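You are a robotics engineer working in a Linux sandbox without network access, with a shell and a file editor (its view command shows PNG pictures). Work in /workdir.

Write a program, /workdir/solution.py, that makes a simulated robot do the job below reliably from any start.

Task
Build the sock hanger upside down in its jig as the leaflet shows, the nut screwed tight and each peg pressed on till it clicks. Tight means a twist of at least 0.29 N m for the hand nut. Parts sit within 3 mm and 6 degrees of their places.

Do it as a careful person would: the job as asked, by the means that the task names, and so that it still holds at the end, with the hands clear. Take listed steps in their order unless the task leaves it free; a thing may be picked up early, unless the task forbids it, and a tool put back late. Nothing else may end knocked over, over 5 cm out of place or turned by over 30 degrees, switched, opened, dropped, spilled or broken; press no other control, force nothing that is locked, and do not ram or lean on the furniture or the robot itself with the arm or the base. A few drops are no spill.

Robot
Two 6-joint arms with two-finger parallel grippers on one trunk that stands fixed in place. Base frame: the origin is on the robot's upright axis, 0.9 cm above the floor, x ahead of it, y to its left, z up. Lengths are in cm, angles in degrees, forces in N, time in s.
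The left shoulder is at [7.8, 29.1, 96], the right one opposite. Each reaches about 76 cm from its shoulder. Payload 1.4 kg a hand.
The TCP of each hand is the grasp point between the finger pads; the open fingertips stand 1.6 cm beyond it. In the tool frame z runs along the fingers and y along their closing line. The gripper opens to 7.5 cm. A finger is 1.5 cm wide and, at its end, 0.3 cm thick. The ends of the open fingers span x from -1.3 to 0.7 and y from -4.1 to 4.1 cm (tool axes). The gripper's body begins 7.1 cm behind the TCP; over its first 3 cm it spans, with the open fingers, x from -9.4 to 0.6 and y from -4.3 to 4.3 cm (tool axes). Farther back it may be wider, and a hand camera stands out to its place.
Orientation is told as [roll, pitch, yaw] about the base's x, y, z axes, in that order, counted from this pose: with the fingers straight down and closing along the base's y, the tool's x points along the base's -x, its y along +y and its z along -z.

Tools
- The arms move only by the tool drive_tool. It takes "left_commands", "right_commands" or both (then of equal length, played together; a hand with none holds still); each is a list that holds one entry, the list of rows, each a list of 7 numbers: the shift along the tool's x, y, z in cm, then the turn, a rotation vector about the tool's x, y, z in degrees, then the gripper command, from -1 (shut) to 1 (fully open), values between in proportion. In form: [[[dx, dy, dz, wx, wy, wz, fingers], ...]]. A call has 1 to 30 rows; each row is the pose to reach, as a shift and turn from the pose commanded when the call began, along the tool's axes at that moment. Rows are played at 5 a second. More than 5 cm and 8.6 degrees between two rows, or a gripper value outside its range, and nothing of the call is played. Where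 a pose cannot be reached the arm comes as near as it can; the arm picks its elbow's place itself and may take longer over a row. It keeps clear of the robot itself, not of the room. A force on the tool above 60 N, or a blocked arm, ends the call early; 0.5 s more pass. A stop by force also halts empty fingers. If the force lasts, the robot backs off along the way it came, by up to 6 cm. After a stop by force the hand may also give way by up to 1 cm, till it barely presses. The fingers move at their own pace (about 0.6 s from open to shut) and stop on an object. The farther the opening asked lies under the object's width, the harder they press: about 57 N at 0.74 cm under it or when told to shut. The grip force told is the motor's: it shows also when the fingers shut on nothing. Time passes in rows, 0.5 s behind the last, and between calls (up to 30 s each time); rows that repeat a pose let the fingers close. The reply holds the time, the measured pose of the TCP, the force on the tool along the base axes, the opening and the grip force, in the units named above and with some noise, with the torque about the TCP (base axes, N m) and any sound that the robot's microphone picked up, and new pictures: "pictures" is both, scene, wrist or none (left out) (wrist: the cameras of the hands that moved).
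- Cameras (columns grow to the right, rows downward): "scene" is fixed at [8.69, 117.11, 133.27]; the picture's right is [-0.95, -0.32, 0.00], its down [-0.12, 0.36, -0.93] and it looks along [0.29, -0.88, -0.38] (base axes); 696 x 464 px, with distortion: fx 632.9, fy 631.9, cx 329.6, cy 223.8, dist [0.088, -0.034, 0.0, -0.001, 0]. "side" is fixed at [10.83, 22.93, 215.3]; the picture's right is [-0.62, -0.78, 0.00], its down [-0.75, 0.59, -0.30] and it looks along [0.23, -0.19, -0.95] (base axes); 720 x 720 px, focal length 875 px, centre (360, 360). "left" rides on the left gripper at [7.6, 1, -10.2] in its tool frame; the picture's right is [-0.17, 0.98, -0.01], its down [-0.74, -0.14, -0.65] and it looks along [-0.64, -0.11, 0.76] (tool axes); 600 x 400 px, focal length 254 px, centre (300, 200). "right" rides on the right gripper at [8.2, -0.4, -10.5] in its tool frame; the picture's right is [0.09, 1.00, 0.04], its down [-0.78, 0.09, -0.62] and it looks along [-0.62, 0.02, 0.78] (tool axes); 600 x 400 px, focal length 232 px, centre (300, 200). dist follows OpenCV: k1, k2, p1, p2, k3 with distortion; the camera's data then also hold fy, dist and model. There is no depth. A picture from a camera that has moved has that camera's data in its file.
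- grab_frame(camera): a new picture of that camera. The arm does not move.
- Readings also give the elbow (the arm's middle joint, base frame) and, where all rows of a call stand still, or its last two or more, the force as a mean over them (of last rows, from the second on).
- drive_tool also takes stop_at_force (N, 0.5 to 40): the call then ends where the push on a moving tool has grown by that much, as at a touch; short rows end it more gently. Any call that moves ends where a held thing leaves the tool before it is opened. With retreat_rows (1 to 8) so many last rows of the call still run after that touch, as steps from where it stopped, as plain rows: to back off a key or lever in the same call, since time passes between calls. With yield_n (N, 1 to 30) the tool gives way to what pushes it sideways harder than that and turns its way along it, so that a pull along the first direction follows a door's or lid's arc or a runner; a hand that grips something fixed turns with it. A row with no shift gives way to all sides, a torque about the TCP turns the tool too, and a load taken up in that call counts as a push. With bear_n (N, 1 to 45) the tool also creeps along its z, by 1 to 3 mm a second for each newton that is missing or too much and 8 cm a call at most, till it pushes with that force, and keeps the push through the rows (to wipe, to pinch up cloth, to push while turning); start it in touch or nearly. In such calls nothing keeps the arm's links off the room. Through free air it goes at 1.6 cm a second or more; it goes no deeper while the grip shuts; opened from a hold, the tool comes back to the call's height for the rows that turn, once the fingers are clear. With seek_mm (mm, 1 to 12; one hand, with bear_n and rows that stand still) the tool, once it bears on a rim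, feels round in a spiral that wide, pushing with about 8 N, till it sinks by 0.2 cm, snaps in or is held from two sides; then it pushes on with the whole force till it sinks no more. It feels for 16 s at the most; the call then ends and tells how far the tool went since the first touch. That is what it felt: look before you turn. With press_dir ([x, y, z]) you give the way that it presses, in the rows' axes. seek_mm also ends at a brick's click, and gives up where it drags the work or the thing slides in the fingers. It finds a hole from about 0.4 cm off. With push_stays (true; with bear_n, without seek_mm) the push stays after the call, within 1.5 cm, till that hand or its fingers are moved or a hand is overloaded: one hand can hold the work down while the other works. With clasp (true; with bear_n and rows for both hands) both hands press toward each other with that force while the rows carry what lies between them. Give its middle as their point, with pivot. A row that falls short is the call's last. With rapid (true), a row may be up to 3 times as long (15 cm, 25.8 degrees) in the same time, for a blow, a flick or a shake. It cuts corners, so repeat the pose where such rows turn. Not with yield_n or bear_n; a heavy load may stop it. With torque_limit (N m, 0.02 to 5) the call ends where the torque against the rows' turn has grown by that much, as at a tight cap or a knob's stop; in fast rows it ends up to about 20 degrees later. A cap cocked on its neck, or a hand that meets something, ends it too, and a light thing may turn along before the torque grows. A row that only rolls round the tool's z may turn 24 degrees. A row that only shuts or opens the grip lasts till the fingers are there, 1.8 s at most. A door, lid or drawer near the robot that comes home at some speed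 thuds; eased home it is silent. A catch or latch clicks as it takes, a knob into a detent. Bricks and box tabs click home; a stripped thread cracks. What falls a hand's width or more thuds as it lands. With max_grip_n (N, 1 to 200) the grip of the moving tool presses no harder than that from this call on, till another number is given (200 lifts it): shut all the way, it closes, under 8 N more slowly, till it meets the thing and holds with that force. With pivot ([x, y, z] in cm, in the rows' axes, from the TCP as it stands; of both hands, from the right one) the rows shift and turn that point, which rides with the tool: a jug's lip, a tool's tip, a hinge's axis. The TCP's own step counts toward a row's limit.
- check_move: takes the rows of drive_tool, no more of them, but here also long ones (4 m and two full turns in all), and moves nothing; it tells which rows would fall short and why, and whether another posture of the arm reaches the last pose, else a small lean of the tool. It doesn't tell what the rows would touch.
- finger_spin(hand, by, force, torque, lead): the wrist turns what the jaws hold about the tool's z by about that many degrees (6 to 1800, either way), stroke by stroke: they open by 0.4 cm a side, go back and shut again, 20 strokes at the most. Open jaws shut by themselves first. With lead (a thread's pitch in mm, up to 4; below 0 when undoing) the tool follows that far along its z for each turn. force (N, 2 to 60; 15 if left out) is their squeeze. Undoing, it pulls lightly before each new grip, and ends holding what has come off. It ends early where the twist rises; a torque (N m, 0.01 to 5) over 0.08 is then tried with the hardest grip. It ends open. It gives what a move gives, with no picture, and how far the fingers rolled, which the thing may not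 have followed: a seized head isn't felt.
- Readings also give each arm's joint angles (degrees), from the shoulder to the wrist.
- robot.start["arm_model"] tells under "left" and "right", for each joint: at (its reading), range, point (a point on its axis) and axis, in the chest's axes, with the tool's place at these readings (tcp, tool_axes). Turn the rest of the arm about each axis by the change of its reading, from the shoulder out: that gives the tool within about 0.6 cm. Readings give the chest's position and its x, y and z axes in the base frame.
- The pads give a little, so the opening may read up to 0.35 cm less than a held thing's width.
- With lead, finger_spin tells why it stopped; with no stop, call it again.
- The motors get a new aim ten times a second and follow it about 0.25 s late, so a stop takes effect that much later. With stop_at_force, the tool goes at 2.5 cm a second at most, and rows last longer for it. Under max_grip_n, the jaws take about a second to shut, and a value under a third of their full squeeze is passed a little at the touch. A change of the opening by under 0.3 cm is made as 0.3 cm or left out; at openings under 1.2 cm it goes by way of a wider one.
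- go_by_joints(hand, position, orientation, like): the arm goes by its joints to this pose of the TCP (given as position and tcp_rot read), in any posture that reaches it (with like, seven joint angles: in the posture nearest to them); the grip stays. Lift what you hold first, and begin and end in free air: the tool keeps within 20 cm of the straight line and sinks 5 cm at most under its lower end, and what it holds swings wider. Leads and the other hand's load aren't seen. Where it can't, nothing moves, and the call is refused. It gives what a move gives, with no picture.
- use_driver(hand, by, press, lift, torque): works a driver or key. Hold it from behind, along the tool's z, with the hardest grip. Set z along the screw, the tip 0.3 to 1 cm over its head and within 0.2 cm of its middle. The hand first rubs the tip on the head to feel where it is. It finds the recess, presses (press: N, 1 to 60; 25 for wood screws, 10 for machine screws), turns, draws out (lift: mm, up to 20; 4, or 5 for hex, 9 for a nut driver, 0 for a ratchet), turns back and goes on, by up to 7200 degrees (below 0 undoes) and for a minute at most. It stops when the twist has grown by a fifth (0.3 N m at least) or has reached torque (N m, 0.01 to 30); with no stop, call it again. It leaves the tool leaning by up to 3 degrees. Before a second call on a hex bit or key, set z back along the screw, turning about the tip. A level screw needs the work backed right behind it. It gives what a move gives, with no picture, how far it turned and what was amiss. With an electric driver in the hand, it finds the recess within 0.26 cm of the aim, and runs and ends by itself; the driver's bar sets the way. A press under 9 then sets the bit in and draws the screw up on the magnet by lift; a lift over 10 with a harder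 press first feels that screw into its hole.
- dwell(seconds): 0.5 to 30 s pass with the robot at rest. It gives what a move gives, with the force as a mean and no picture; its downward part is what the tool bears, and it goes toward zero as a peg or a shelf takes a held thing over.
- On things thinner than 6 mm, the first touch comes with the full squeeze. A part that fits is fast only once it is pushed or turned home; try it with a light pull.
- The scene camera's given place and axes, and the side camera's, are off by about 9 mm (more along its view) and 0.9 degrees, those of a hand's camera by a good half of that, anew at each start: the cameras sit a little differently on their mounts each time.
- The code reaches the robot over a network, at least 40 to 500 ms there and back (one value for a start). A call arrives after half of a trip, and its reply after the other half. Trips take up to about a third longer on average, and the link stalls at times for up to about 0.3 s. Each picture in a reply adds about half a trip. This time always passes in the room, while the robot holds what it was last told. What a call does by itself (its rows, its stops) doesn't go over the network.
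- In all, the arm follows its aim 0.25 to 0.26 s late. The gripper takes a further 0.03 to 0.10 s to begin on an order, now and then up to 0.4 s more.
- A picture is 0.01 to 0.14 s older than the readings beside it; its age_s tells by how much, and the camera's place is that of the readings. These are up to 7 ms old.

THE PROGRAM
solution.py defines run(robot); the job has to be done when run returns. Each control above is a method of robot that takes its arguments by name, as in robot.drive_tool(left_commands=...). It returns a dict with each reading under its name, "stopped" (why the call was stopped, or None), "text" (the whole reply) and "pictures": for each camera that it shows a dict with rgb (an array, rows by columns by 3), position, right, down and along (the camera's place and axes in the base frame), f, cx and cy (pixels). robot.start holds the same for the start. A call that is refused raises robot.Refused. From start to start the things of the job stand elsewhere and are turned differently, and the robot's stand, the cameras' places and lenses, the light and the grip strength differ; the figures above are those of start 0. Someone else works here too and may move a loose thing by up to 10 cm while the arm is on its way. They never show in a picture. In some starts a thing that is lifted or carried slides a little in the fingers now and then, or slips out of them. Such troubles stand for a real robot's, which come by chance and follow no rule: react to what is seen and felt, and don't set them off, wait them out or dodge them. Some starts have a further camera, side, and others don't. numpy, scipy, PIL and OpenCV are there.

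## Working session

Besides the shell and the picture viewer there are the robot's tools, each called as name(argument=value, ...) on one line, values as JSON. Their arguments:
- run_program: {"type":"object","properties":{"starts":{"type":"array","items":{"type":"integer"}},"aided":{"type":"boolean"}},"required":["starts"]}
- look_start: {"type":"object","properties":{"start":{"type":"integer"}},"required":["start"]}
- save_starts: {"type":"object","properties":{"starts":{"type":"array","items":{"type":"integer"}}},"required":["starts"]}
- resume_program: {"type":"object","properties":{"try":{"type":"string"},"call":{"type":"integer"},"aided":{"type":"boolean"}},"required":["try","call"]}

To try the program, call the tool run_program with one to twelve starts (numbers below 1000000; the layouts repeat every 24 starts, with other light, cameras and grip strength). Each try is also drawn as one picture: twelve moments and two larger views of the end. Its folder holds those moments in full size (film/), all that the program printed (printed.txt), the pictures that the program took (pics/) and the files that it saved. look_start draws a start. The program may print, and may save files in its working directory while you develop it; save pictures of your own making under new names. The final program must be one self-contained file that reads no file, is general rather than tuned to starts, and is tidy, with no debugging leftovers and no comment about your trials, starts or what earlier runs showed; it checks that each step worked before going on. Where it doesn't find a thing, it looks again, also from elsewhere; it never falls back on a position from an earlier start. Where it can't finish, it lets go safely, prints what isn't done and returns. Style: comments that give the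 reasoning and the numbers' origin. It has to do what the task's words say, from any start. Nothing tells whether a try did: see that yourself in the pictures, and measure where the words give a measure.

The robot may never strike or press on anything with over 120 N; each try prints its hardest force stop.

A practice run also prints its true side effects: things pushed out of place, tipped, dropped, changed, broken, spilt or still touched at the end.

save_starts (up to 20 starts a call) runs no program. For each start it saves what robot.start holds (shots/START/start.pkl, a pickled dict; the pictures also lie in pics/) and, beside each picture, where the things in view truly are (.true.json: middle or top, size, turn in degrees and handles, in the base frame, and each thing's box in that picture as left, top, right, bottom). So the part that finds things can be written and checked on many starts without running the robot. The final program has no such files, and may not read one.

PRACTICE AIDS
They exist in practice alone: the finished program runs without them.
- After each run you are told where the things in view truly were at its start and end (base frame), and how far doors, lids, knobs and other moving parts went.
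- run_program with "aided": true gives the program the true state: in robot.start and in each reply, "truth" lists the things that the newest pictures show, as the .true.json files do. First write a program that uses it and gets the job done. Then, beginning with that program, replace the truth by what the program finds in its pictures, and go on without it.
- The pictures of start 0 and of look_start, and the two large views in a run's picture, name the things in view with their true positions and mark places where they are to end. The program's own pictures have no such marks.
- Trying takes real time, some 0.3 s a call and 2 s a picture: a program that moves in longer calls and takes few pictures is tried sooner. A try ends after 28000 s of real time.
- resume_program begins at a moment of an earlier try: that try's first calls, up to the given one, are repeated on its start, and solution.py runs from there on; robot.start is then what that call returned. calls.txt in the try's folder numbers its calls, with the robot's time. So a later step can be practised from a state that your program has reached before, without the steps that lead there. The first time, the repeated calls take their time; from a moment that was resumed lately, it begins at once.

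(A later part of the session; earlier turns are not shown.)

```bash
cd /workdir && cat src/70_job.py
```

```text
# ---------------------------------------------------------------------------
# The job, in the leaflet's order: the arms on the hub's pins, the disc, the
# nut, yellow pegs on the inner studs, blue ones on the outer, red on the nut
# ---------------------------------------------------------------------------

class Job(Fastener):
    RISKY = 11  # what a grip costs whose fingers come down 40 degrees askew, or brush another part

    def __init__(self, robot):
        super().__init__(robot)
        self.planner, self.seats, self.troubles = Raker(self), {}, (Setback, robot.Refused)
        self.ready, self.strokes_left = set(), 50

    def seats_for(self, material, built):
        """The leaflet's places for the parts of a colour, on what has been built so far."""
        if material == "teal":
            places = [(self.hub, pose(axes=turn(Z * 90 * k)) @ pose(X * (PIN_RADIUS - ARM_HOLE))) for k in range(4)]
        elif material == "orange":
            places = [(self.hub, pose(Z * ARM_HEIGHT))]
        elif material == "dark":
            places = [(built["orange"][0].part, pose(Z * DISC_HEIGHT))]
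        elif material == "red":
            places = [(built["dark"][0].part, pose(Z * NUT_HEIGHT))]
        else:
            places = [(arm.part, pose((ARM_STUDS[material], 0, ARM_HEIGHT))) for arm in built["teal"]]
        return [Seat(*place) for place in places]

    def confirm(self, hand, seat):
        """Check that a part shows on its seat, from other sides too if need be. If not, it is loose again, or lost."""
        part, picture = seat.part, hand.picture()
        for attempt in range(4):
            if attempt:
                hand, picture = self.inspect(self.middle(part))
            for thing in (self.jig, seat.base):
                self.track(hand, picture, thing)
            there, free = (self.fit(hand, picture, part, doubt(slack, 8 * slack)) for slack in (0, 0.4))
            shift = norm(apply(free.pose, self.hole(part)) - apply(there.start, self.hole(part)))
            moved = free.support > 0.7 and free.merit > there.merit + 0.12
            askew = moved and shift > (0.7 if part.kind == "peg" else 0.4)
            dbg("  CONFIRM", "%.2f/%.2f %.2f/%.2f shift %.2f" % (there.support, free.support, there.merit, free.merit, shift), truth_of(part, self.scale))  #DBG
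            if askew and attempt:
                break
            if moved and not askew:
                part.frame = free.pose
                self.estimator.put(part, doubt(0.2, 3), seat.base)
            if not askew and self.track(hand, picture, part) or part.kind == "peg" and seat.fast:
                return
        seat.part, seat.fast, part.mounted = None, False, False
        if askew:
            part.frame = free.pose
            self.estimator.put(part, doubt(0.2, 3), seat.base)
        else:
            self.lose(part)
        raise Setback(f"the {part.kind} did not stay on its seat")

    def mount(self, leg):
        hand, part, seat = leg.hand, leg.part, leg.seat
        part.kind = KIT[part.material][0]  # however it stood
        if part.kind == "peg":
            seat.fast = self.plug(leg)
        else:
            self.thread(leg)
        if part.kind in ("arm", "disc"):
            self.lower(leg)
            seat.fast = True
        self.let_go(hand, seat)
        self.confirm(hand, seat)

    def carry(self, leg):
        style = leg.hand, leg.grasp.yaw, leg.grasp.tilt
        toll = self.planner.mistrust[style] + 3
        self.planner.mistrust[style] += toll  # it stays only if the leg fails
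        self.pick(leg)
        if leg.seat:
            self.mount(leg)
            self.planner.mistrust.clear()
        else:
            if leg.end is not None:
                self.lay_down(leg.hand, leg.end)
            self.planner.mistrust[style] -= toll

    def rake(self, part, seats):
        """Slide a part along till it is easy to grip; tells whether there was a way to."""
        raked = False
        while part and self.strokes_left and (stroke := self.planner.stroke_for(part)):
            raked = True
            self.strokes_left -= 1
            if stroke.fetch:
                self.planner.mistrust[stroke.hand] += 0.5  # if it gets nowhere, the other hand is to try
                self.carry(stroke.fetch)
            elif (part := self.stroke(part, stroke)) and (leg := self.planner.plan(part, seats, True)) and leg.risk < self.RISKY - 3:
                break
        for hand in self.hands:
            if hand.held:
                self.lay_down(hand, self.planner.spot_for(hand))
        return raked

    def make_ready(self):
        """Clear the jig, and fetch what is out of reach or would be once the hanger stands; tells whether all is ready."""
        built, ghosts = {}, []
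        for material, (kind, count) in KIT.items():
            self.gather(material, count)
            seats = built[material] = self.seats_for(material, built)
            for seat in seats:
                seat.part = Thing(kind, SHAPES[kind], material, seat.pose(self.scale))
                seat.part.mounted = True
                ghosts.append(seat.part)
            for part in self.loose(material):
                if part not in self.ready and self.fetch(part, seats, ghosts):
                    return False
                self.ready.add(part)
        return True

    def fetch(self, part, seats, ghosts):
        """Take a part a step toward the open table if it lies in the jig, or badly; tells whether it did."""
        later, in_jig = self.planner.plan(part, seats, True, ghosts), self.heights(self.middle(part)[None], ("jig",))[0]
        hemmed_in = in_jig or not later or later.risk > 5 and norm(part.position - self.jig.position) < 22
        now = hemmed_in and self.planner.plan(part, seats, True, direct=False)
        if hemmed_in: dbg("CLEAR?", part.material, part.position, later and round(later.risk, 1), now and round(now.risk, 1))  #DBG
        leg = now if now and (in_jig or not later or later.risk > now.risk + 3) else later
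        if (not leg or leg.risk > self.RISKY) and self.rake(part, seats):
            return True
        if leg is not later:
            self.carry(leg)
        return leg is not later

    def advance(self, material, seats):
        """Take a loose part of a colour one step toward one of these seats."""
        self.gather(material, len(seats), 1)
        parts = self.loose(material)
        # Far seats first: the hand has to reach over the near ones.
        for seat in sorted(seats, key=lambda seat: -norm(seat.pose(self.scale)[:2, 3])):
            for relays, limit in ((False, 9), (True, math.inf)):
                legs = [self.planner.plan(part, [seat], relays) for part in parts]
                legs = [leg for leg in legs if leg and leg.cost < limit]
                if legs:
                    leg = min(legs, key=lambda leg: leg.cost)
                    if leg.risk < self.RISKY + 3 or not self.rake(leg.part, seats):
                        self.carry(leg)
                    return
        if not any(self.rake(part, seats) for part in parts):
            raise Setback(f"no {material} {KIT[material][0]} is in sight and in reach")

    def find_hanger(self):
        """Make sure, from several sides if need be, that the hanger still sits in its jig."""
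        for _ in range(5):
            hand, _ = self.inspect(self.hub.position + Z * 2)
            self.rattle(5)
            self.hanger_seen = any(self.look(hand, [self.jig] + self.hanger)[1:])
            if self.hanger_seen:
                return
        raise Mishap("the hanger has left its jig")

    def fill(self, material):
        """Take the next step with the parts of a colour; tells whether they are all fast on their seats."""
        if not self.hanger_seen and len(self.hanger) > 1:  # the bare white hub may be lost in glare
            self.find_hanger()
        seats = self.seats.setdefault(material, self.seats_for(material, self.seats))
        for seat in seats:
            if seat.part and not seat.fast:
                if seat.tried:
                    self.confirm(self.inspect(seat.part.position)[0], seat)
                seat.tried = True
                seat.fast = self.tighten(seat) if seat.part.kind == "nut" else self.press_home(seat)
                break
        else:
            if not all(seat.part for seat in seats):
                self.advance(material, [seat for seat in seats if seat.part is None])
        checkpoint(self, material + str(sum(bool(seat.part) + bool(seat.fast) for seat in seats) / 2))  #DBG
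        return all(seat.fast for seat in seats)

    def recover(self):
        """Lift the hands out of trouble, and lay down what they still hold."""
        for hand in self.hands:
            if not hand.parked:
                hand.relax()
                if not hand.held and hand.opening < hand.gap + 0.1:
                    hand.grip(hand.gap + SPARE)
                hand.move(nudged(hand.model.pose, Z * np.clip(self.table + 20 - hand.model.pose[2, 3], 0, 3.5)))
            if hand.held and hand.gap < 0.2:
                self.lose(hand.held)
                hand.held = None
            elif hand.held:
                self.lay_down(hand, self.planner.spot_for(hand))

    def persist(self, step, *arguments):
        """Repeat a step till it tells that it is done; after a setback, get clear first."""
        setback = None
        for _ in range(40):
            try:
                if setback:
                    self.recover()
                setback = None
                if step(*arguments):
                    return
            except self.troubles as trouble:
                setback = trouble
                dbg("SETBACK", setback); DBG["setbacks"] += 1; assert DBG["setbacks"] < DBG["most"]  #DBG
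        raise setback or Setback("it makes no headway")

    def build(self):
        for step in (self.survey, self.take_stock, self.make_ready):
            self.persist(step)
        for material in KIT:
            self.persist(self.fill, material)

    def withdraw(self):
        """Put down what is still held, and park both hands clear of the work."""
        self.recover()
        for hand in self.hands:
            if not hand.parked:
                self.travel(hand, hand.park)
        return True

    def undone(self):
        counts = {material: count - sum(seat.fast for seat in self.seats.get(material, ())) for material, (_, count) in KIT.items()}
        return ", ".join(f"{count} {material} {KIT[material][0]}(s)" for material, count in counts.items() if count)


def run(robot):
    job = Job(robot)
    try:
        job.build()
        print("The sock hanger is built: the nut is tight and every peg is home.")
    except (Mishap, *job.troubles) as trouble:
        print(f"Stopped, as {trouble}. Not fixed in place: {job.undone()}.")
    with contextlib.suppress(*job.troubles):
        job.persist(job.withdraw)
    flush_pic()  #DBG
```

```bash
cd /workdir && cat src/68_fasten.py
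```

```text
# ---------------------------------------------------------------------------
# Fastening: the nut's thread and the pegs' snaps
# ---------------------------------------------------------------------------

class Fastener(Handler):
    # In N cm: what the task asks, and what is aimed at, since the reading scatters. Once the nut is down, a step
    # of 14 degrees adds 10 to 30, and the thread bears over 140.
    ASKED, TIGHT = 29, 62
    tight_fit = True  # of the pegs, till one has snapped home under a light push

    def grips_on(self, seat, low, high, width):
        """The ways to grip a round part on its seat: a hand, a grasp, and its longest clockwise run of yaws."""
        grips, middle = [], seat.pose(self.scale)[:3, 3]
        for tilt, hand in itertools.product((0, 12, 24, 34, 42, 49, 56), self.hands):
            if grips and tilt > max(grips[0][1].tilt, 42):  # leaning farther than needed weakens the push
                break
            grasp, runs = Grasp(0, low, high, 0, tilt, width, 0), [[]]
            for yaw in range(180, -180, -7):
                tool = pose(middle, turn(Z * yaw)) @ grasp.tool
                links = hand.model.links_for(np.array([tool, nudged(tool, Z * 4.5)]))
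                if joint_room(links).min() > 4 and self.cost_at(hand, links[0], width + SPARE, self.obstacles(hand, seat.part)) < 3:
                    runs[-1].append(yaw)
                else:
                    runs.append([])
            if any(runs):
                grips.append((hand, grasp, max(runs, key=len)))
        if not grips:
            raise Setback(f"no hand reaches the {seat.part.kind}")
        return grips

    def watch(self, hand, seat):
        """See how far down a part on its seat has come; tells whether it showed."""
        self.estimator.loosen(seat.part, doubt((0.02, 0.02, 0.15), 0.2))
        self.rattle(3)
        return self.look(hand, [self.jig, self.hub, seat.base, seat.part])[-1]

    def tighten(self, seat):
        """Screw the nut down stroke by stroke. The tool has to lean to reach it, so it swings about the screw."""
        nut = seat.part
        hand, grasp, yaws = max(self.grips_on(seat, 0.4, 1.3, 2 * NUT_RADIUS), key=lambda grip: len(grip[2]) - 8 * grip[1].cost)
        opening = grasp.width * self.scale + 1.5 * SPARE
        dbg("TIGHTEN", hand.side, grasp.label, yaws[0], yaws[-1])  #DBG

        def path(angles, rise):
            return [hand.model.links_for(pose(nut.position + Z * rise, turn(Z * yaw)) @ grasp.tool) for yaw in angles]

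        self.travel(hand, path(yaws, 3.5)[0], opening, picture=True)
        # The wrist feels this share of the twist, on top of what it reads at each step while the nut runs freely.
        share, idle, strains = math.cos(grasp.tilt * RAD), np.full(len(yaws[2::2]), 15.0), []
        for _ in range(11 * 360 // (7 * len(yaws))):  # the thread is about eight turns long
            self.watch(hand, seat)
            dbg("  stroke", self.miss(nut, seat), truth_of(nut, self.scale))  #DBG
            tool = pose(nut.position, turn(Z * yaws[0])) @ grasp.tool
            hand.settle(tool, within=0.16)
            self.shut(hand, nut, grasp, tool)
            felt = hand.wring(path(yaws[2::2], -0.1), idle + share * self.TIGHT)
            hand.grip(opening)
            strains += [twist for twist in (felt - idle) / share if twist > self.ASKED]
            idle = np.fmin(idle, felt + 3)
            # Slippery pads slide round the nut before the aim is reached: a dozen steps above what is asked will do.
            if len(strains) > 12 or max(strains, default=0) > self.TIGHT:
                hand.move(nudged(hand.model.pose, Z * 3.5), picture=True)
                self.watch(hand, seat)
                dbg("  TIGHT", self.miss(nut, seat), truth_of(nut, self.scale), np.round(strains))  #DBG
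                return self.miss(nut, seat)[2] < 0.4
            hand.follow(path(yaws[2 * np.isfinite(felt).sum()::-1], 0.2), picture=True)
        return False

    def click(self, hand, peg, leans=(0,)):
        """Press a peg that stands on its stud, harder each time, till it snaps home; tells whether it did."""
        joints, start, foot = hand.model.joints, hand.model.pose, peg.position
        # Push fits take up to 38 N, and about four fifths of the commanded force get past the joints' friction.
        pushes = [(force, hand.strongest_push(foot, force, leans)) for force in np.geomspace(9, 50, 16)]
        with contextlib.suppress(Setback):
            for force, offset in pushes:
                if hand.heard_snap:
                    self.tight_fit = force > 24
                if offset is None or hand.heard_snap or hand.strayed or norm((hand.model.pose - start)[:3, 3]) > 3.5:
                    break
                hand.play([joints + offset])
                hand.strayed = force > 14 and hand.reply[hand.side + "_force"][2] < force / 2  # the robot has dropped the command
                dbg("  press %.0f" % force, hand.reply[hand.side + "_force"], (hand.model.pose - start)[:3, 3], hand.heard_snap)  #DBG
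        return hand.heard_snap

    def clings(self, leg):
        """Whether the held peg stays on its stud when it is lifted a little and drawn aside, with about 4 N.

        The hub's seat is 8 mm deep, so the hanger can't come along; the soft arm gives way instead.
        """
        hand, peg = leg.hand, leg.part
        hand.relax()
        hand.lift(peg.position, 0.65)
        step = np.eye(6)[0] * 1.6 / norm((peg.position - MOUNT[hand.side])[:2]) / RAD
        step = min(step, -step, key=lambda step: self.cost_at(hand, hand.model.links + step, hand.gap, self.obstacles(hand)))
        for _ in range(2):  # one that stands as high as the stud's top may be held there by friction: draw again
            hand.jog(step)
            miss = self.sight(leg)
            dbg("  pull", miss, truth_of(peg, self.scale), "BASE", truth_of(leg.seat.base, self.scale))  #DBG
            if norm(miss[:2]) > 0.7 or not 0.8 < miss[2] < 2:
                break
        return norm(miss[:2]) < 0.7 and miss[2] < 2

    def plug(self, leg):
        """Get the held peg onto its stud and press it; tells whether it has clicked.

        The socket grips the stud at once, the harder the deeper, and short of the click it stands 3 to 7 mm high.
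        A loose fit shows that it has found the stud by giving way to 8 N, a tight one only to the full push,
        or by not lifting off.
        """
        hand, peg, landed = leg.hand, leg.part, None
        hand.heard_snap = False

        def sunk(miss, low, high):
            return norm(miss[:2]) < 0.5 and low < miss[2] < high

        def pressed(low, high):
            dbg("  sink", self.miss(peg, leg.seat), truth_of(peg, self.scale))  #DBG
            if self.click(hand, peg):
                return True
            hand.relax()
            miss = self.sight(leg)
            dbg("  pressed" if sunk(miss, low, high) else "  unpressed", miss, truth_of(peg, self.scale))  #DBG
            return sunk(miss, low, high)

        def stuck():
            if not hand.heard_snap:
                if not self.clings(leg):
                    return False
                hand.move(landed, free=False)
            return pressed(-0.25, top - 0.1)

        try:
            for level, top in self.landings(leg, 0.14):
                landed = hand.model.pose
                promising = level + 0.1 if self.tight_fit else max(top, level) - 0.15
                found = not hand.heard_snap and level > -0.25 and sunk(self.push(leg, 8, 2.5), -0.25, promising)
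                if found and pressed(top - STUD_HEIGHT * self.scale + 0.28, max(top - 0.4, level - 0.25)) or stuck():
                    break
        except Setback:
            if landed is None or not stuck():  # or else the hanger would be carried off
                raise
        return hand.heard_snap

    def press_home(self, seat):
        """A level tool presses with only 20 N; for more, grip the peg anew from above, with the fingertips on its socket."""
        peg = seat.part
        hand, grasp, yaws = min(self.grips_on(seat, 1.5, 4.2, 2 * PEG_RADIUS), key=lambda grip: grip[1].cost + 1 / len(grip[2]))
        yaw, opening = yaws[len(yaws) // 2], grasp.width * self.scale + 2 * SPARE
        dbg("PRESS", hand.side, grasp.label, yaws[0], yaws[-1])  #DBG

        def tool(rise):  # a loose peg may lean on its stud
            return pose(peg.position, turn(swing(Z, peg.pose[:3, 2])) @ turn(Z * yaw)) @ pose(Z * rise) @ grasp.tool

        self.travel(hand, hand.model.links_for(tool(5.5)), opening, picture=True)
        self.watch(hand, seat)
        hand.settle(tool(4.5), within=0.3)
        hand.settle(tool(0), within=0.16)
        self.shut(hand, peg, grasp, tool(0))
        aside = self.miss(peg, seat) * (1, 1, 0)
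        dbg("  aside", aside, truth_of(peg, self.scale), "BASE", truth_of(seat.base, self.scale))  #DBG
        if angle_between(peg.pose[:3, 2], Z) > 4 or norm(aside) > 0.15:  # set it upright and over the stud's middle
            peg.frame = pose(peg.position - aside, turn(swing(peg.pose[:3, 2], Z)) @ peg.pose[:3, :3])
            hand.move(tool(0), free=False)
            hand.settle(tool(0), within=0.12)
        hand.heard_snap = False
        self.click(hand, peg, range(0, 25, 3))
        hand.relax()
        hand.grip(opening)
        hand.move(nudged(hand.model.pose, Z * 5.5), picture=True)
        return self.watch(hand, seat) and norm(self.miss(peg, seat)) < 0.15 or hand.heard_snap
```

```bash
cd /workdir && cat src/65_handling.py
```

```text
# ---------------------------------------------------------------------------
# Handling: picking a part up, laying it down, and getting it onto its pin
# ---------------------------------------------------------------------------

# How far the pin, screw or stud that a part goes onto stands above the part's seat.
PIN_TOPS = {"arm": PIN_HEIGHT, "disc": SCREW_HEIGHT - ARM_HEIGHT, "nut": SCREW_HEIGHT - ARM_HEIGHT - DISC_HEIGHT,
            "peg": STUD_HEIGHT}


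class Handler(Finder):
    hanger_seen = True

    @property
    def hanger(self):
        return [thing for thing in self.things if thing.mounted]

    def hole(self, part):
        """The mouth of a part's hole, in its own frame."""
        return X * ARM_HOLE * self.scale * (part.kind == "arm")

    def pick(self, leg):
        hand, part, grasp = leg.hand, leg.part, leg.grasp
        dbg("PICK", part.kind, part.material, hand.side, grasp.label, leg.skew, part.position, "cost %.1f" % leg.cost, "seat" if leg.seat else "relay")  #DBG

        approach, span, _ = grasp.askew(part.kind, *leg.skew)

        def tool(rise):
            return nudged(bearing(part) @ approach, Z * rise)

        def expect(planned):
            moved = inverse(planned) @ tool(0)
            if part not in self.things or norm(moved[:3, 3]) > 1.2 or norm(turn_of(moved[:3, :3])) > 15:
                raise Setback(f"the {part.kind} is not where it was")

        planned = tool(0)
        self.travel(hand, hand.model.links_for(tool(3.5)), span * self.scale + SPARE, picture=True)
        picture = hand.picture()
        self.track(hand, picture, hand.fingers, 30)
        self.scan(hand, picture)
        for _ in range(3):
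            expect(planned)
            hand.settle(tool(1.5), within=0.35)
            self.estimator.loosen(part, doubt((0.1, 0.1, 0.02), 1))
            self.look(hand, [part])
            if norm((hand.model.pose - tool(0))[:2, 3]) < 0.35:
                break
            if part.kind == "arm":  # its sides fit anywhere along its length, and then either way round
                self.review(hand, hand.picture(), part)
        else:
            raise Setback(f"the hand does not get over the {part.kind}")
        try:
            if leg.skew[1] or hand.model.links[2] < -42 and part.kind != "arm":
                self.scoop(hand, part, grasp, tool(0))
            else:
                hand.move(tool(0))
                hand.settle(tool(0), within=0.12)
                self.shut(hand, part, grasp, tool(0))
        except Setback:
            self.lose(part)  # it wasn't there, or it has been pushed: it has to be found anew
            raise
        self.take(hand, part, grasp)
        hand.move(nudged(hand.model.pose, Z * 3.5), picture=True)
        self.check_hold(hand)
        dbg("  lifted gap", hand.gap, truth_of(part, self.scale))  #DBG

    def scoop(self, hand, part, grasp, tool):
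        """Shut the fingers with their tips bearing lightly on the floor: for a leaning grip, or a stretched, unsteady arm."""
        hand.follow([hand.model.links_for(tool), hand.model.links_for(nudged(tool, -Z * 0.6)) + hand.push_offset(tool[:3, 3], -Z * 2)])
        dbg("    scoop err", hand.model.pose[:3, 3] - tool[:3, 3])  #DBG
        for opening in np.arange(hand.gap - 1, grasp.width, -1.2):
            hand.grip(opening)
        dbg("    scoop err", hand.model.pose[:3, 3] - tool[:3, 3])  #DBG
        self.shut(hand, part, grasp, hand.model.pose)

    def shut(self, hand, part, grasp, tool):
        """Shut the fingers on a part, if they have got to their pose, and check that it is between them."""
        dbg("    at grasp err", hand.model.pose[:3, 3] - tool[:3, 3], truth_of(part, self.scale))  #DBG
        if norm((hand.model.pose - tool)[:3, 3]) > 0.55:
            raise Setback(f"the fingers do not get around the {part.kind}")
        hand.grip(0)
        if not max(0.2, grasp.width * self.scale - 0.75) < hand.gap < grasp.width * self.scale + 0.3:
            dbg("  gap", hand.gap)  #DBG
            hand.grip(max(hand.gap, grasp.width * self.scale) + SPARE)
            raise Setback(f"the fingers have missed the {part.kind}")

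    def take(self, hand, part, grasp):
        """From now on the part rides with the hand, squared up and centred between its fingers."""
        pinch, hand.source = grasp.pinch[:3, 3], bearing(part)
        frame = inverse(hand.model.pose) @ part.pose @ pose(pinch)
        frame = nudged(frame, -Y * frame[1, 3], swing(frame[:3, :3] @ (frame[1, :3] * grasp.square), Y))
        part.frame, part.holder, part.mounted, hand.held = frame @ pose(-pinch), hand.model, False, part
        self.estimator.put(part, doubt((0.15, 0.07, 0.15), (2, 4, 2)))

    def check_hold(self, hand):
        """Find the held part in the fingers anew: it may have slid, or slipped out."""
        part, picture = hand.held, hand.picture()
        if hand.gap < 0.2:
            raise Setback(f"the {part.kind} is not in the fingers")
        if "peg" in part.kind and hand.gap < 3:  # the pads have rolled it till its sides or its jaws' backs lie flat on them
            along = part.frame[:3, 2]
            side = unit(np.cross(Y, along))
            frames = [pose(part.frame[:3, 3], np.array([x, np.cross(along, x), along]).T) for x in (side, np.cross(along, side))]
            merits = []
            for part.frame in frames:
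                merits.append(self.fit(hand, picture, part).merit)
            part.frame = frames[np.argmax(merits)]
        slides = [((slide, 0.02, slide), (0.5, 2 + 10 * slide, 0.5)) for slide in (0.05, 0.3, 0.8)]
        fits = [self.fit(hand, picture, part, doubt(*slide, hand.model.pose[:3, :3])) for slide in slides]
        best = np.argmax(np.array([fit.merit + fit.support for fit in fits]) - (0, 0.05, 0.3))  # long slides are rare
        self.estimator.loosen(part, doubt(*slides[best]))
        # Glare may take half of its edges, shade its ends, and the hub may hide nearly all of it.
        if not self.track(hand, picture, part, support=0.35 + 0.1 * (best + (part.kind != "arm"))) and fits[0].outline > 70:
            raise Setback(f"the {part.kind} sits oddly in the fingers")

    def let_go(self, hand, seat=None):
        """Take the push off, open the fingers and rise clear; the part stays where it is, or settles on its seat."""
        part = hand.held
        hand.relax()
        part.frame, part.holder, hand.held = part.pose, None, None
        self.estimator.put(part, doubt(0.2, 3))
        if seat:
            goal = seat.pose(self.scale)
            axes = goal[:3, :3] if part.kind == "arm" else turn(swing(part.pose[:3, 2], Z)) @ part.pose[:3, :3]
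            # A nut that is not yet screwed on, or a peg that has not clicked, stands about 6 mm high.
            part.frame, part.mounted, seat.part = pose(goal[:3, 3] + Z * 0.6 * (not seat.fast), axes), True, part
            slack = doubt((0.05, 0.05, 0.05 if seat.fast else 0.3), (0.5, 0.5, 5 if part.kind == "peg" else 1))
            self.estimator.put(part, slack, seat.base)
        hand.grip(hand.gap + SPARE)
        hand.move(nudged(hand.model.pose, Z * 3.5), picture=True)

    def lay_down(self, hand, tool):
        """Put the held part down with the tool at this pose, after a look that the spot is still free."""
        part = hand.held
        self.travel(hand, hand.model.links_for(nudged(tool, Z * 3.5)), picture=True)
        self.scan(hand, hand.picture())
        if self.heights(apply(tool @ part.frame, CLOUDS[part.kind] * self.scale), PARTS).any():
            raise Setback("something lies on the spot")
        tool = self.grounded(hand, tool)
        for depth in (0.5, 1.3):  # feel for the table: the soft arm presses with some newtons
            hand.move(nudged(tool, -Z * depth), pace=0.2, free=False)
            dbg("  felt", (hand.model.pose - tool)[:3, 3], hand.reply[hand.side + "_force"])  #DBG
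            if (hand.model.pose - tool)[2, 3] > -0.25:
                break
        if abs((hand.model.pose - tool)[2, 3]) > 1:
            self.planner.shunned.append(self.middle(part))
            raise Setback(f"the {part.kind} does not come to rest on the table")
        self.let_go(hand)
        middle = self.middle(part)
        part.frame, slack = self.resting(part.kind, middle, heading(part.pose[:3, 2 if part.kind == "peg" else 0]), part)
        self.estimator.put(part, slack, self.jig)
        part.trust = 0.5
        if part not in self.scan(hand, hand.picture()):  # it may cling to a pad; opening wide shakes it off
            dbg("  UNSEEN after laying", truth_of(part, self.scale))  #DBG
            clear = (gap for gap in (hand.OPEN, 6, 4.5) if self.cost_at(hand, hand.model.links, gap, self.obstacles(hand)) < CLASH)
            hand.grip(max(next(clear, 0), hand.gap), picture=True)
            self.scan(hand, hand.picture())
        dbg("  laid", part in self.things, truth_of(part, self.scale))  #DBG

    def stroke(self, part, stroke):
        """Slide a part along, with the tip bearing lightly on the floor, and find it anew; gives it, or None."""
        (_, hand, tool, shift, _), before, count = stroke, self.middle(part), len(self.loose(part.material))
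        self.planner.mistrust[hand, heading(shift) // 45] += 1  # it stays only if the part doesn't move
        self.travel(hand, hand.model.links_for(nudged(tool, Z * 3.5)), 0, picture=True)
        if hand.held:
            frame = hand.held.frame
            self.check_hold(hand)
            if norm(hand.held.frame[:3, 0] - frame[:3, 0]) > 0.05:
                raise Setback("the stick has slid in the fingers")
        self.scan(hand, hand.picture())
        if part not in self.things or norm(self.middle(part) - before) > 1.2:
            raise Setback(f"the {part.kind} is not where it was")
        tool = nudged(tool, self.middle(part) - before)
        hand.settle(nudged(tool, Z * 1.8), within=0.25)
        press = hand.push_offset(before, -Z * 2)
        path = [hand.model.links_for(nudged(tool, shift * share)) for share in np.linspace(0, 1, int(2 * norm(shift)))]
        hand.follow(path[:1] + [links + press for links in path], free=False)
        hand.move(nudged(tool, shift - unit(shift) * 0.4 + Z * 3.5), picture=True)
        dbg("  RAKED", shift, truth_of(part, self.scale), "yaw before %.0f" % heading(part.pose[:3, 2 * (part.kind == "peg")]), hand.model.links.round())  #DBG
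        part.frame = nudged(part.frame, shift / 2)
        self.lose(part)
        others = self.loose(part.material)
        self.scan(hand, hand.picture())
        self.gather(part.material, count)
        part = next((new for new in self.loose(part.material) if new not in others), None)
        self.planner.mistrust[hand, heading(shift) // 45] -= bool(part and norm(self.middle(part) - before) > 1)
        return part

    def over_seat(self, leg, rise):
        """The tool's pose that holds the part upright, this high over its seat."""
        goal = leg.seat.pose(self.scale)
        if leg.part.kind != "arm":  # a round part goes on at the heading that was planned for the tool
            axes = (leg.end @ leg.part.frame)[:3, :3]
            goal = pose(goal[:3, 3], turn(swing(axes[:, 2], goal[:3, 2])) @ axes)
        return nudged(goal, Z * rise) @ inverse(leg.part.frame)

    def miss(self, part, seat):
        return apply(part.pose, self.hole(part)) - apply(seat.pose(self.scale), self.hole(part))

    def rattle(self, amount):
        """The hanger sits loosely in its jig, so it may have shifted as a whole."""
        self.estimator.loosen_together(self.hanger, self.hub.position, amount**2 * doubt((0.02, 0.02, 0.01), (0.05, 0.05, 0.3)))

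    def sight(self, leg):
        """How far the held part's hole is from its seat, by one picture of both."""
        hand, part, base = leg.hand, leg.part, leg.seat.base
        self.estimator.loosen(part, doubt((0.03, 0.02, 0.03), (0.3, 0.7, 0.3)))
        self.estimator.loosen(base, doubt((0.01, 0.01, 0.005), (0.03, 0.03, 0.1)))
        self.rattle(1)
        picture = hand.picture()
        if not self.track(hand, picture, part, 1):
            self.check_hold(hand)
        self.hanger_seen = any([self.track(hand, picture, thing, 1 if thing is base else 5, 0.45 if thing is self.hub else 0.6)
                                for thing in self.hanger])
        return self.miss(part, leg.seat)

    def landings(self, leg, catch):
        """Set the held part down on its pin, again and again; the hole finds the pin from as far off as catch.

        After each landing near the pin, this gives the part's height over its seat, and the height of the pin's top.
        Resting there, the part's height is known, so one picture tells the miss in both level directions. Each
        landing that fails rules out a spot, so the aim moves on.
        """
        hand, part = leg.hand, leg.part
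        top = PIN_TOPS[part.kind] * self.scale
        self.travel(hand, hand.model.links_for(self.over_seat(leg, top + 2.2)), picture=True)
        self.check_hold(hand)
        self.look(hand, [self.jig])
        self.rattle(2)
        self.sight(leg)
        spots = level_grid((0, 0), 0.6, 0.025).reshape(-1, 3)[:, :2]
        untried, aim, slide, levels, bias = np.ones(len(spots)), np.zeros(2), np.zeros(2), [], np.zeros(3)
        for _ in range(6):
            for _ in range(3):
                hand.move(nudged(self.over_seat(leg, top + 0.6), bias), picture=True)
                miss = self.sight(leg)
                dbg("  hover", miss, truth_of(part, self.scale))  #DBG
                if norm((miss - bias)[:2]) < 0.4 and miss[2] < top + 1.2:
                    break
            for _ in range(6):
                hole = apply(part.frame, self.hole(part))
                target = apply(leg.seat.pose(self.scale), self.hole(part)) + bias + (*(aim - slide), top)
                hand.line_up(hole, target, catch / 2)
                hand.land(hole, target)
                miss = self.push(leg, 2, 2)
                dbg("  land", miss, "want", bias + (*aim, top), truth_of(part, self.scale))  #DBG
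                if norm(miss[:2]) < 0.5:
                    yield miss[2], top + bias[2]
                if norm(miss[:2]) > 0.7 or not -0.4 < miss[2] - top < 0.8:
                    break
                ray = unit(target - hand.model.camera[:3, 3])
                spread = 0.2**2 * np.outer(ray, ray) + np.diag([0.05, 0.05, 0.08])**2  # a picture tells little of range
                gain = spread[2] / spread[2, 2]
                levels.append(miss[2] - top)
                landed = (miss - gain * levels[-1])[:2]
                slide = np.clip(slide + 0.4 * (landed - aim), -0.2, 0.2)
                bias, spread = gain * max(np.median(levels[-4:]), -0.05), (spread - np.outer(gain, spread[2]))[:2, :2]
                untried *= 1 - 0.8 * ramp(norm(spots - landed), 1.4 * catch, 0.6 * catch)
                chance = untried * np.exp(-np.sqrt((spots @ np.linalg.inv(spread) * spots).sum(1)))
                aim = spots[ndimage.gaussian_filter(chance.reshape(49, 49), 26 * catch).argmax()]
                if angle_between(part.pose[:3, 2], Z) > 3.5 or norm((self.miss(part, leg.seat) - miss)[:2]) > 0.6:
                    break
            short = top + 1 - self.miss(part, leg.seat)[2]
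            if short > 0:
                hand.move(nudged(hand.model.pose, Z * short))
        raise Setback(f"the {part.kind} did not find its pin")

    def push(self, leg, force, shaking, depth=0.4, rub=0):
        """Push the held part down lightly; gives its miss after that."""
        leg.hand.sink(apply(leg.part.frame, self.hole(leg.part)), force, depth, shaking, rub)
        return self.sight(leg)

    def thread(self, leg):
        """Get the held part's hole over its pin, which leaves about a millimetre of room: it is on once it has sunk by 2 mm."""
        for level, top in self.landings(leg, 0.065):
            miss = self.push(leg, 3, 2.5) if 0.06 < top - level < 0.3 else self.miss(leg.part, leg.seat)
            if miss[2] != level: dbg("  sink", miss, truth_of(leg.part, self.scale))  #DBG
            if max(top, level) - miss[2] > 0.22 and norm(miss[:2]) < 0.5:
                return

    def lower(self, leg):
        """Slide an arm or the disc down its pin. An arm that rests on the hub's ribs is rubbed across till it drops between them."""
        height = self.miss(leg.part, leg.seat)[2]
        for rub in (2.5, 3.5, 4.5, 5):
            if height < 0.35:
                return
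            height = self.push(leg, 1.5, 2, min(height, 0.8), rub * (leg.part.kind == "arm"))[2]
            dbg("  lower", self.miss(leg.part, leg.seat), truth_of(leg.part, self.scale))  #DBG
        if height > 0.9:
            raise Setback(f"the {leg.part.kind} does not go down")
```

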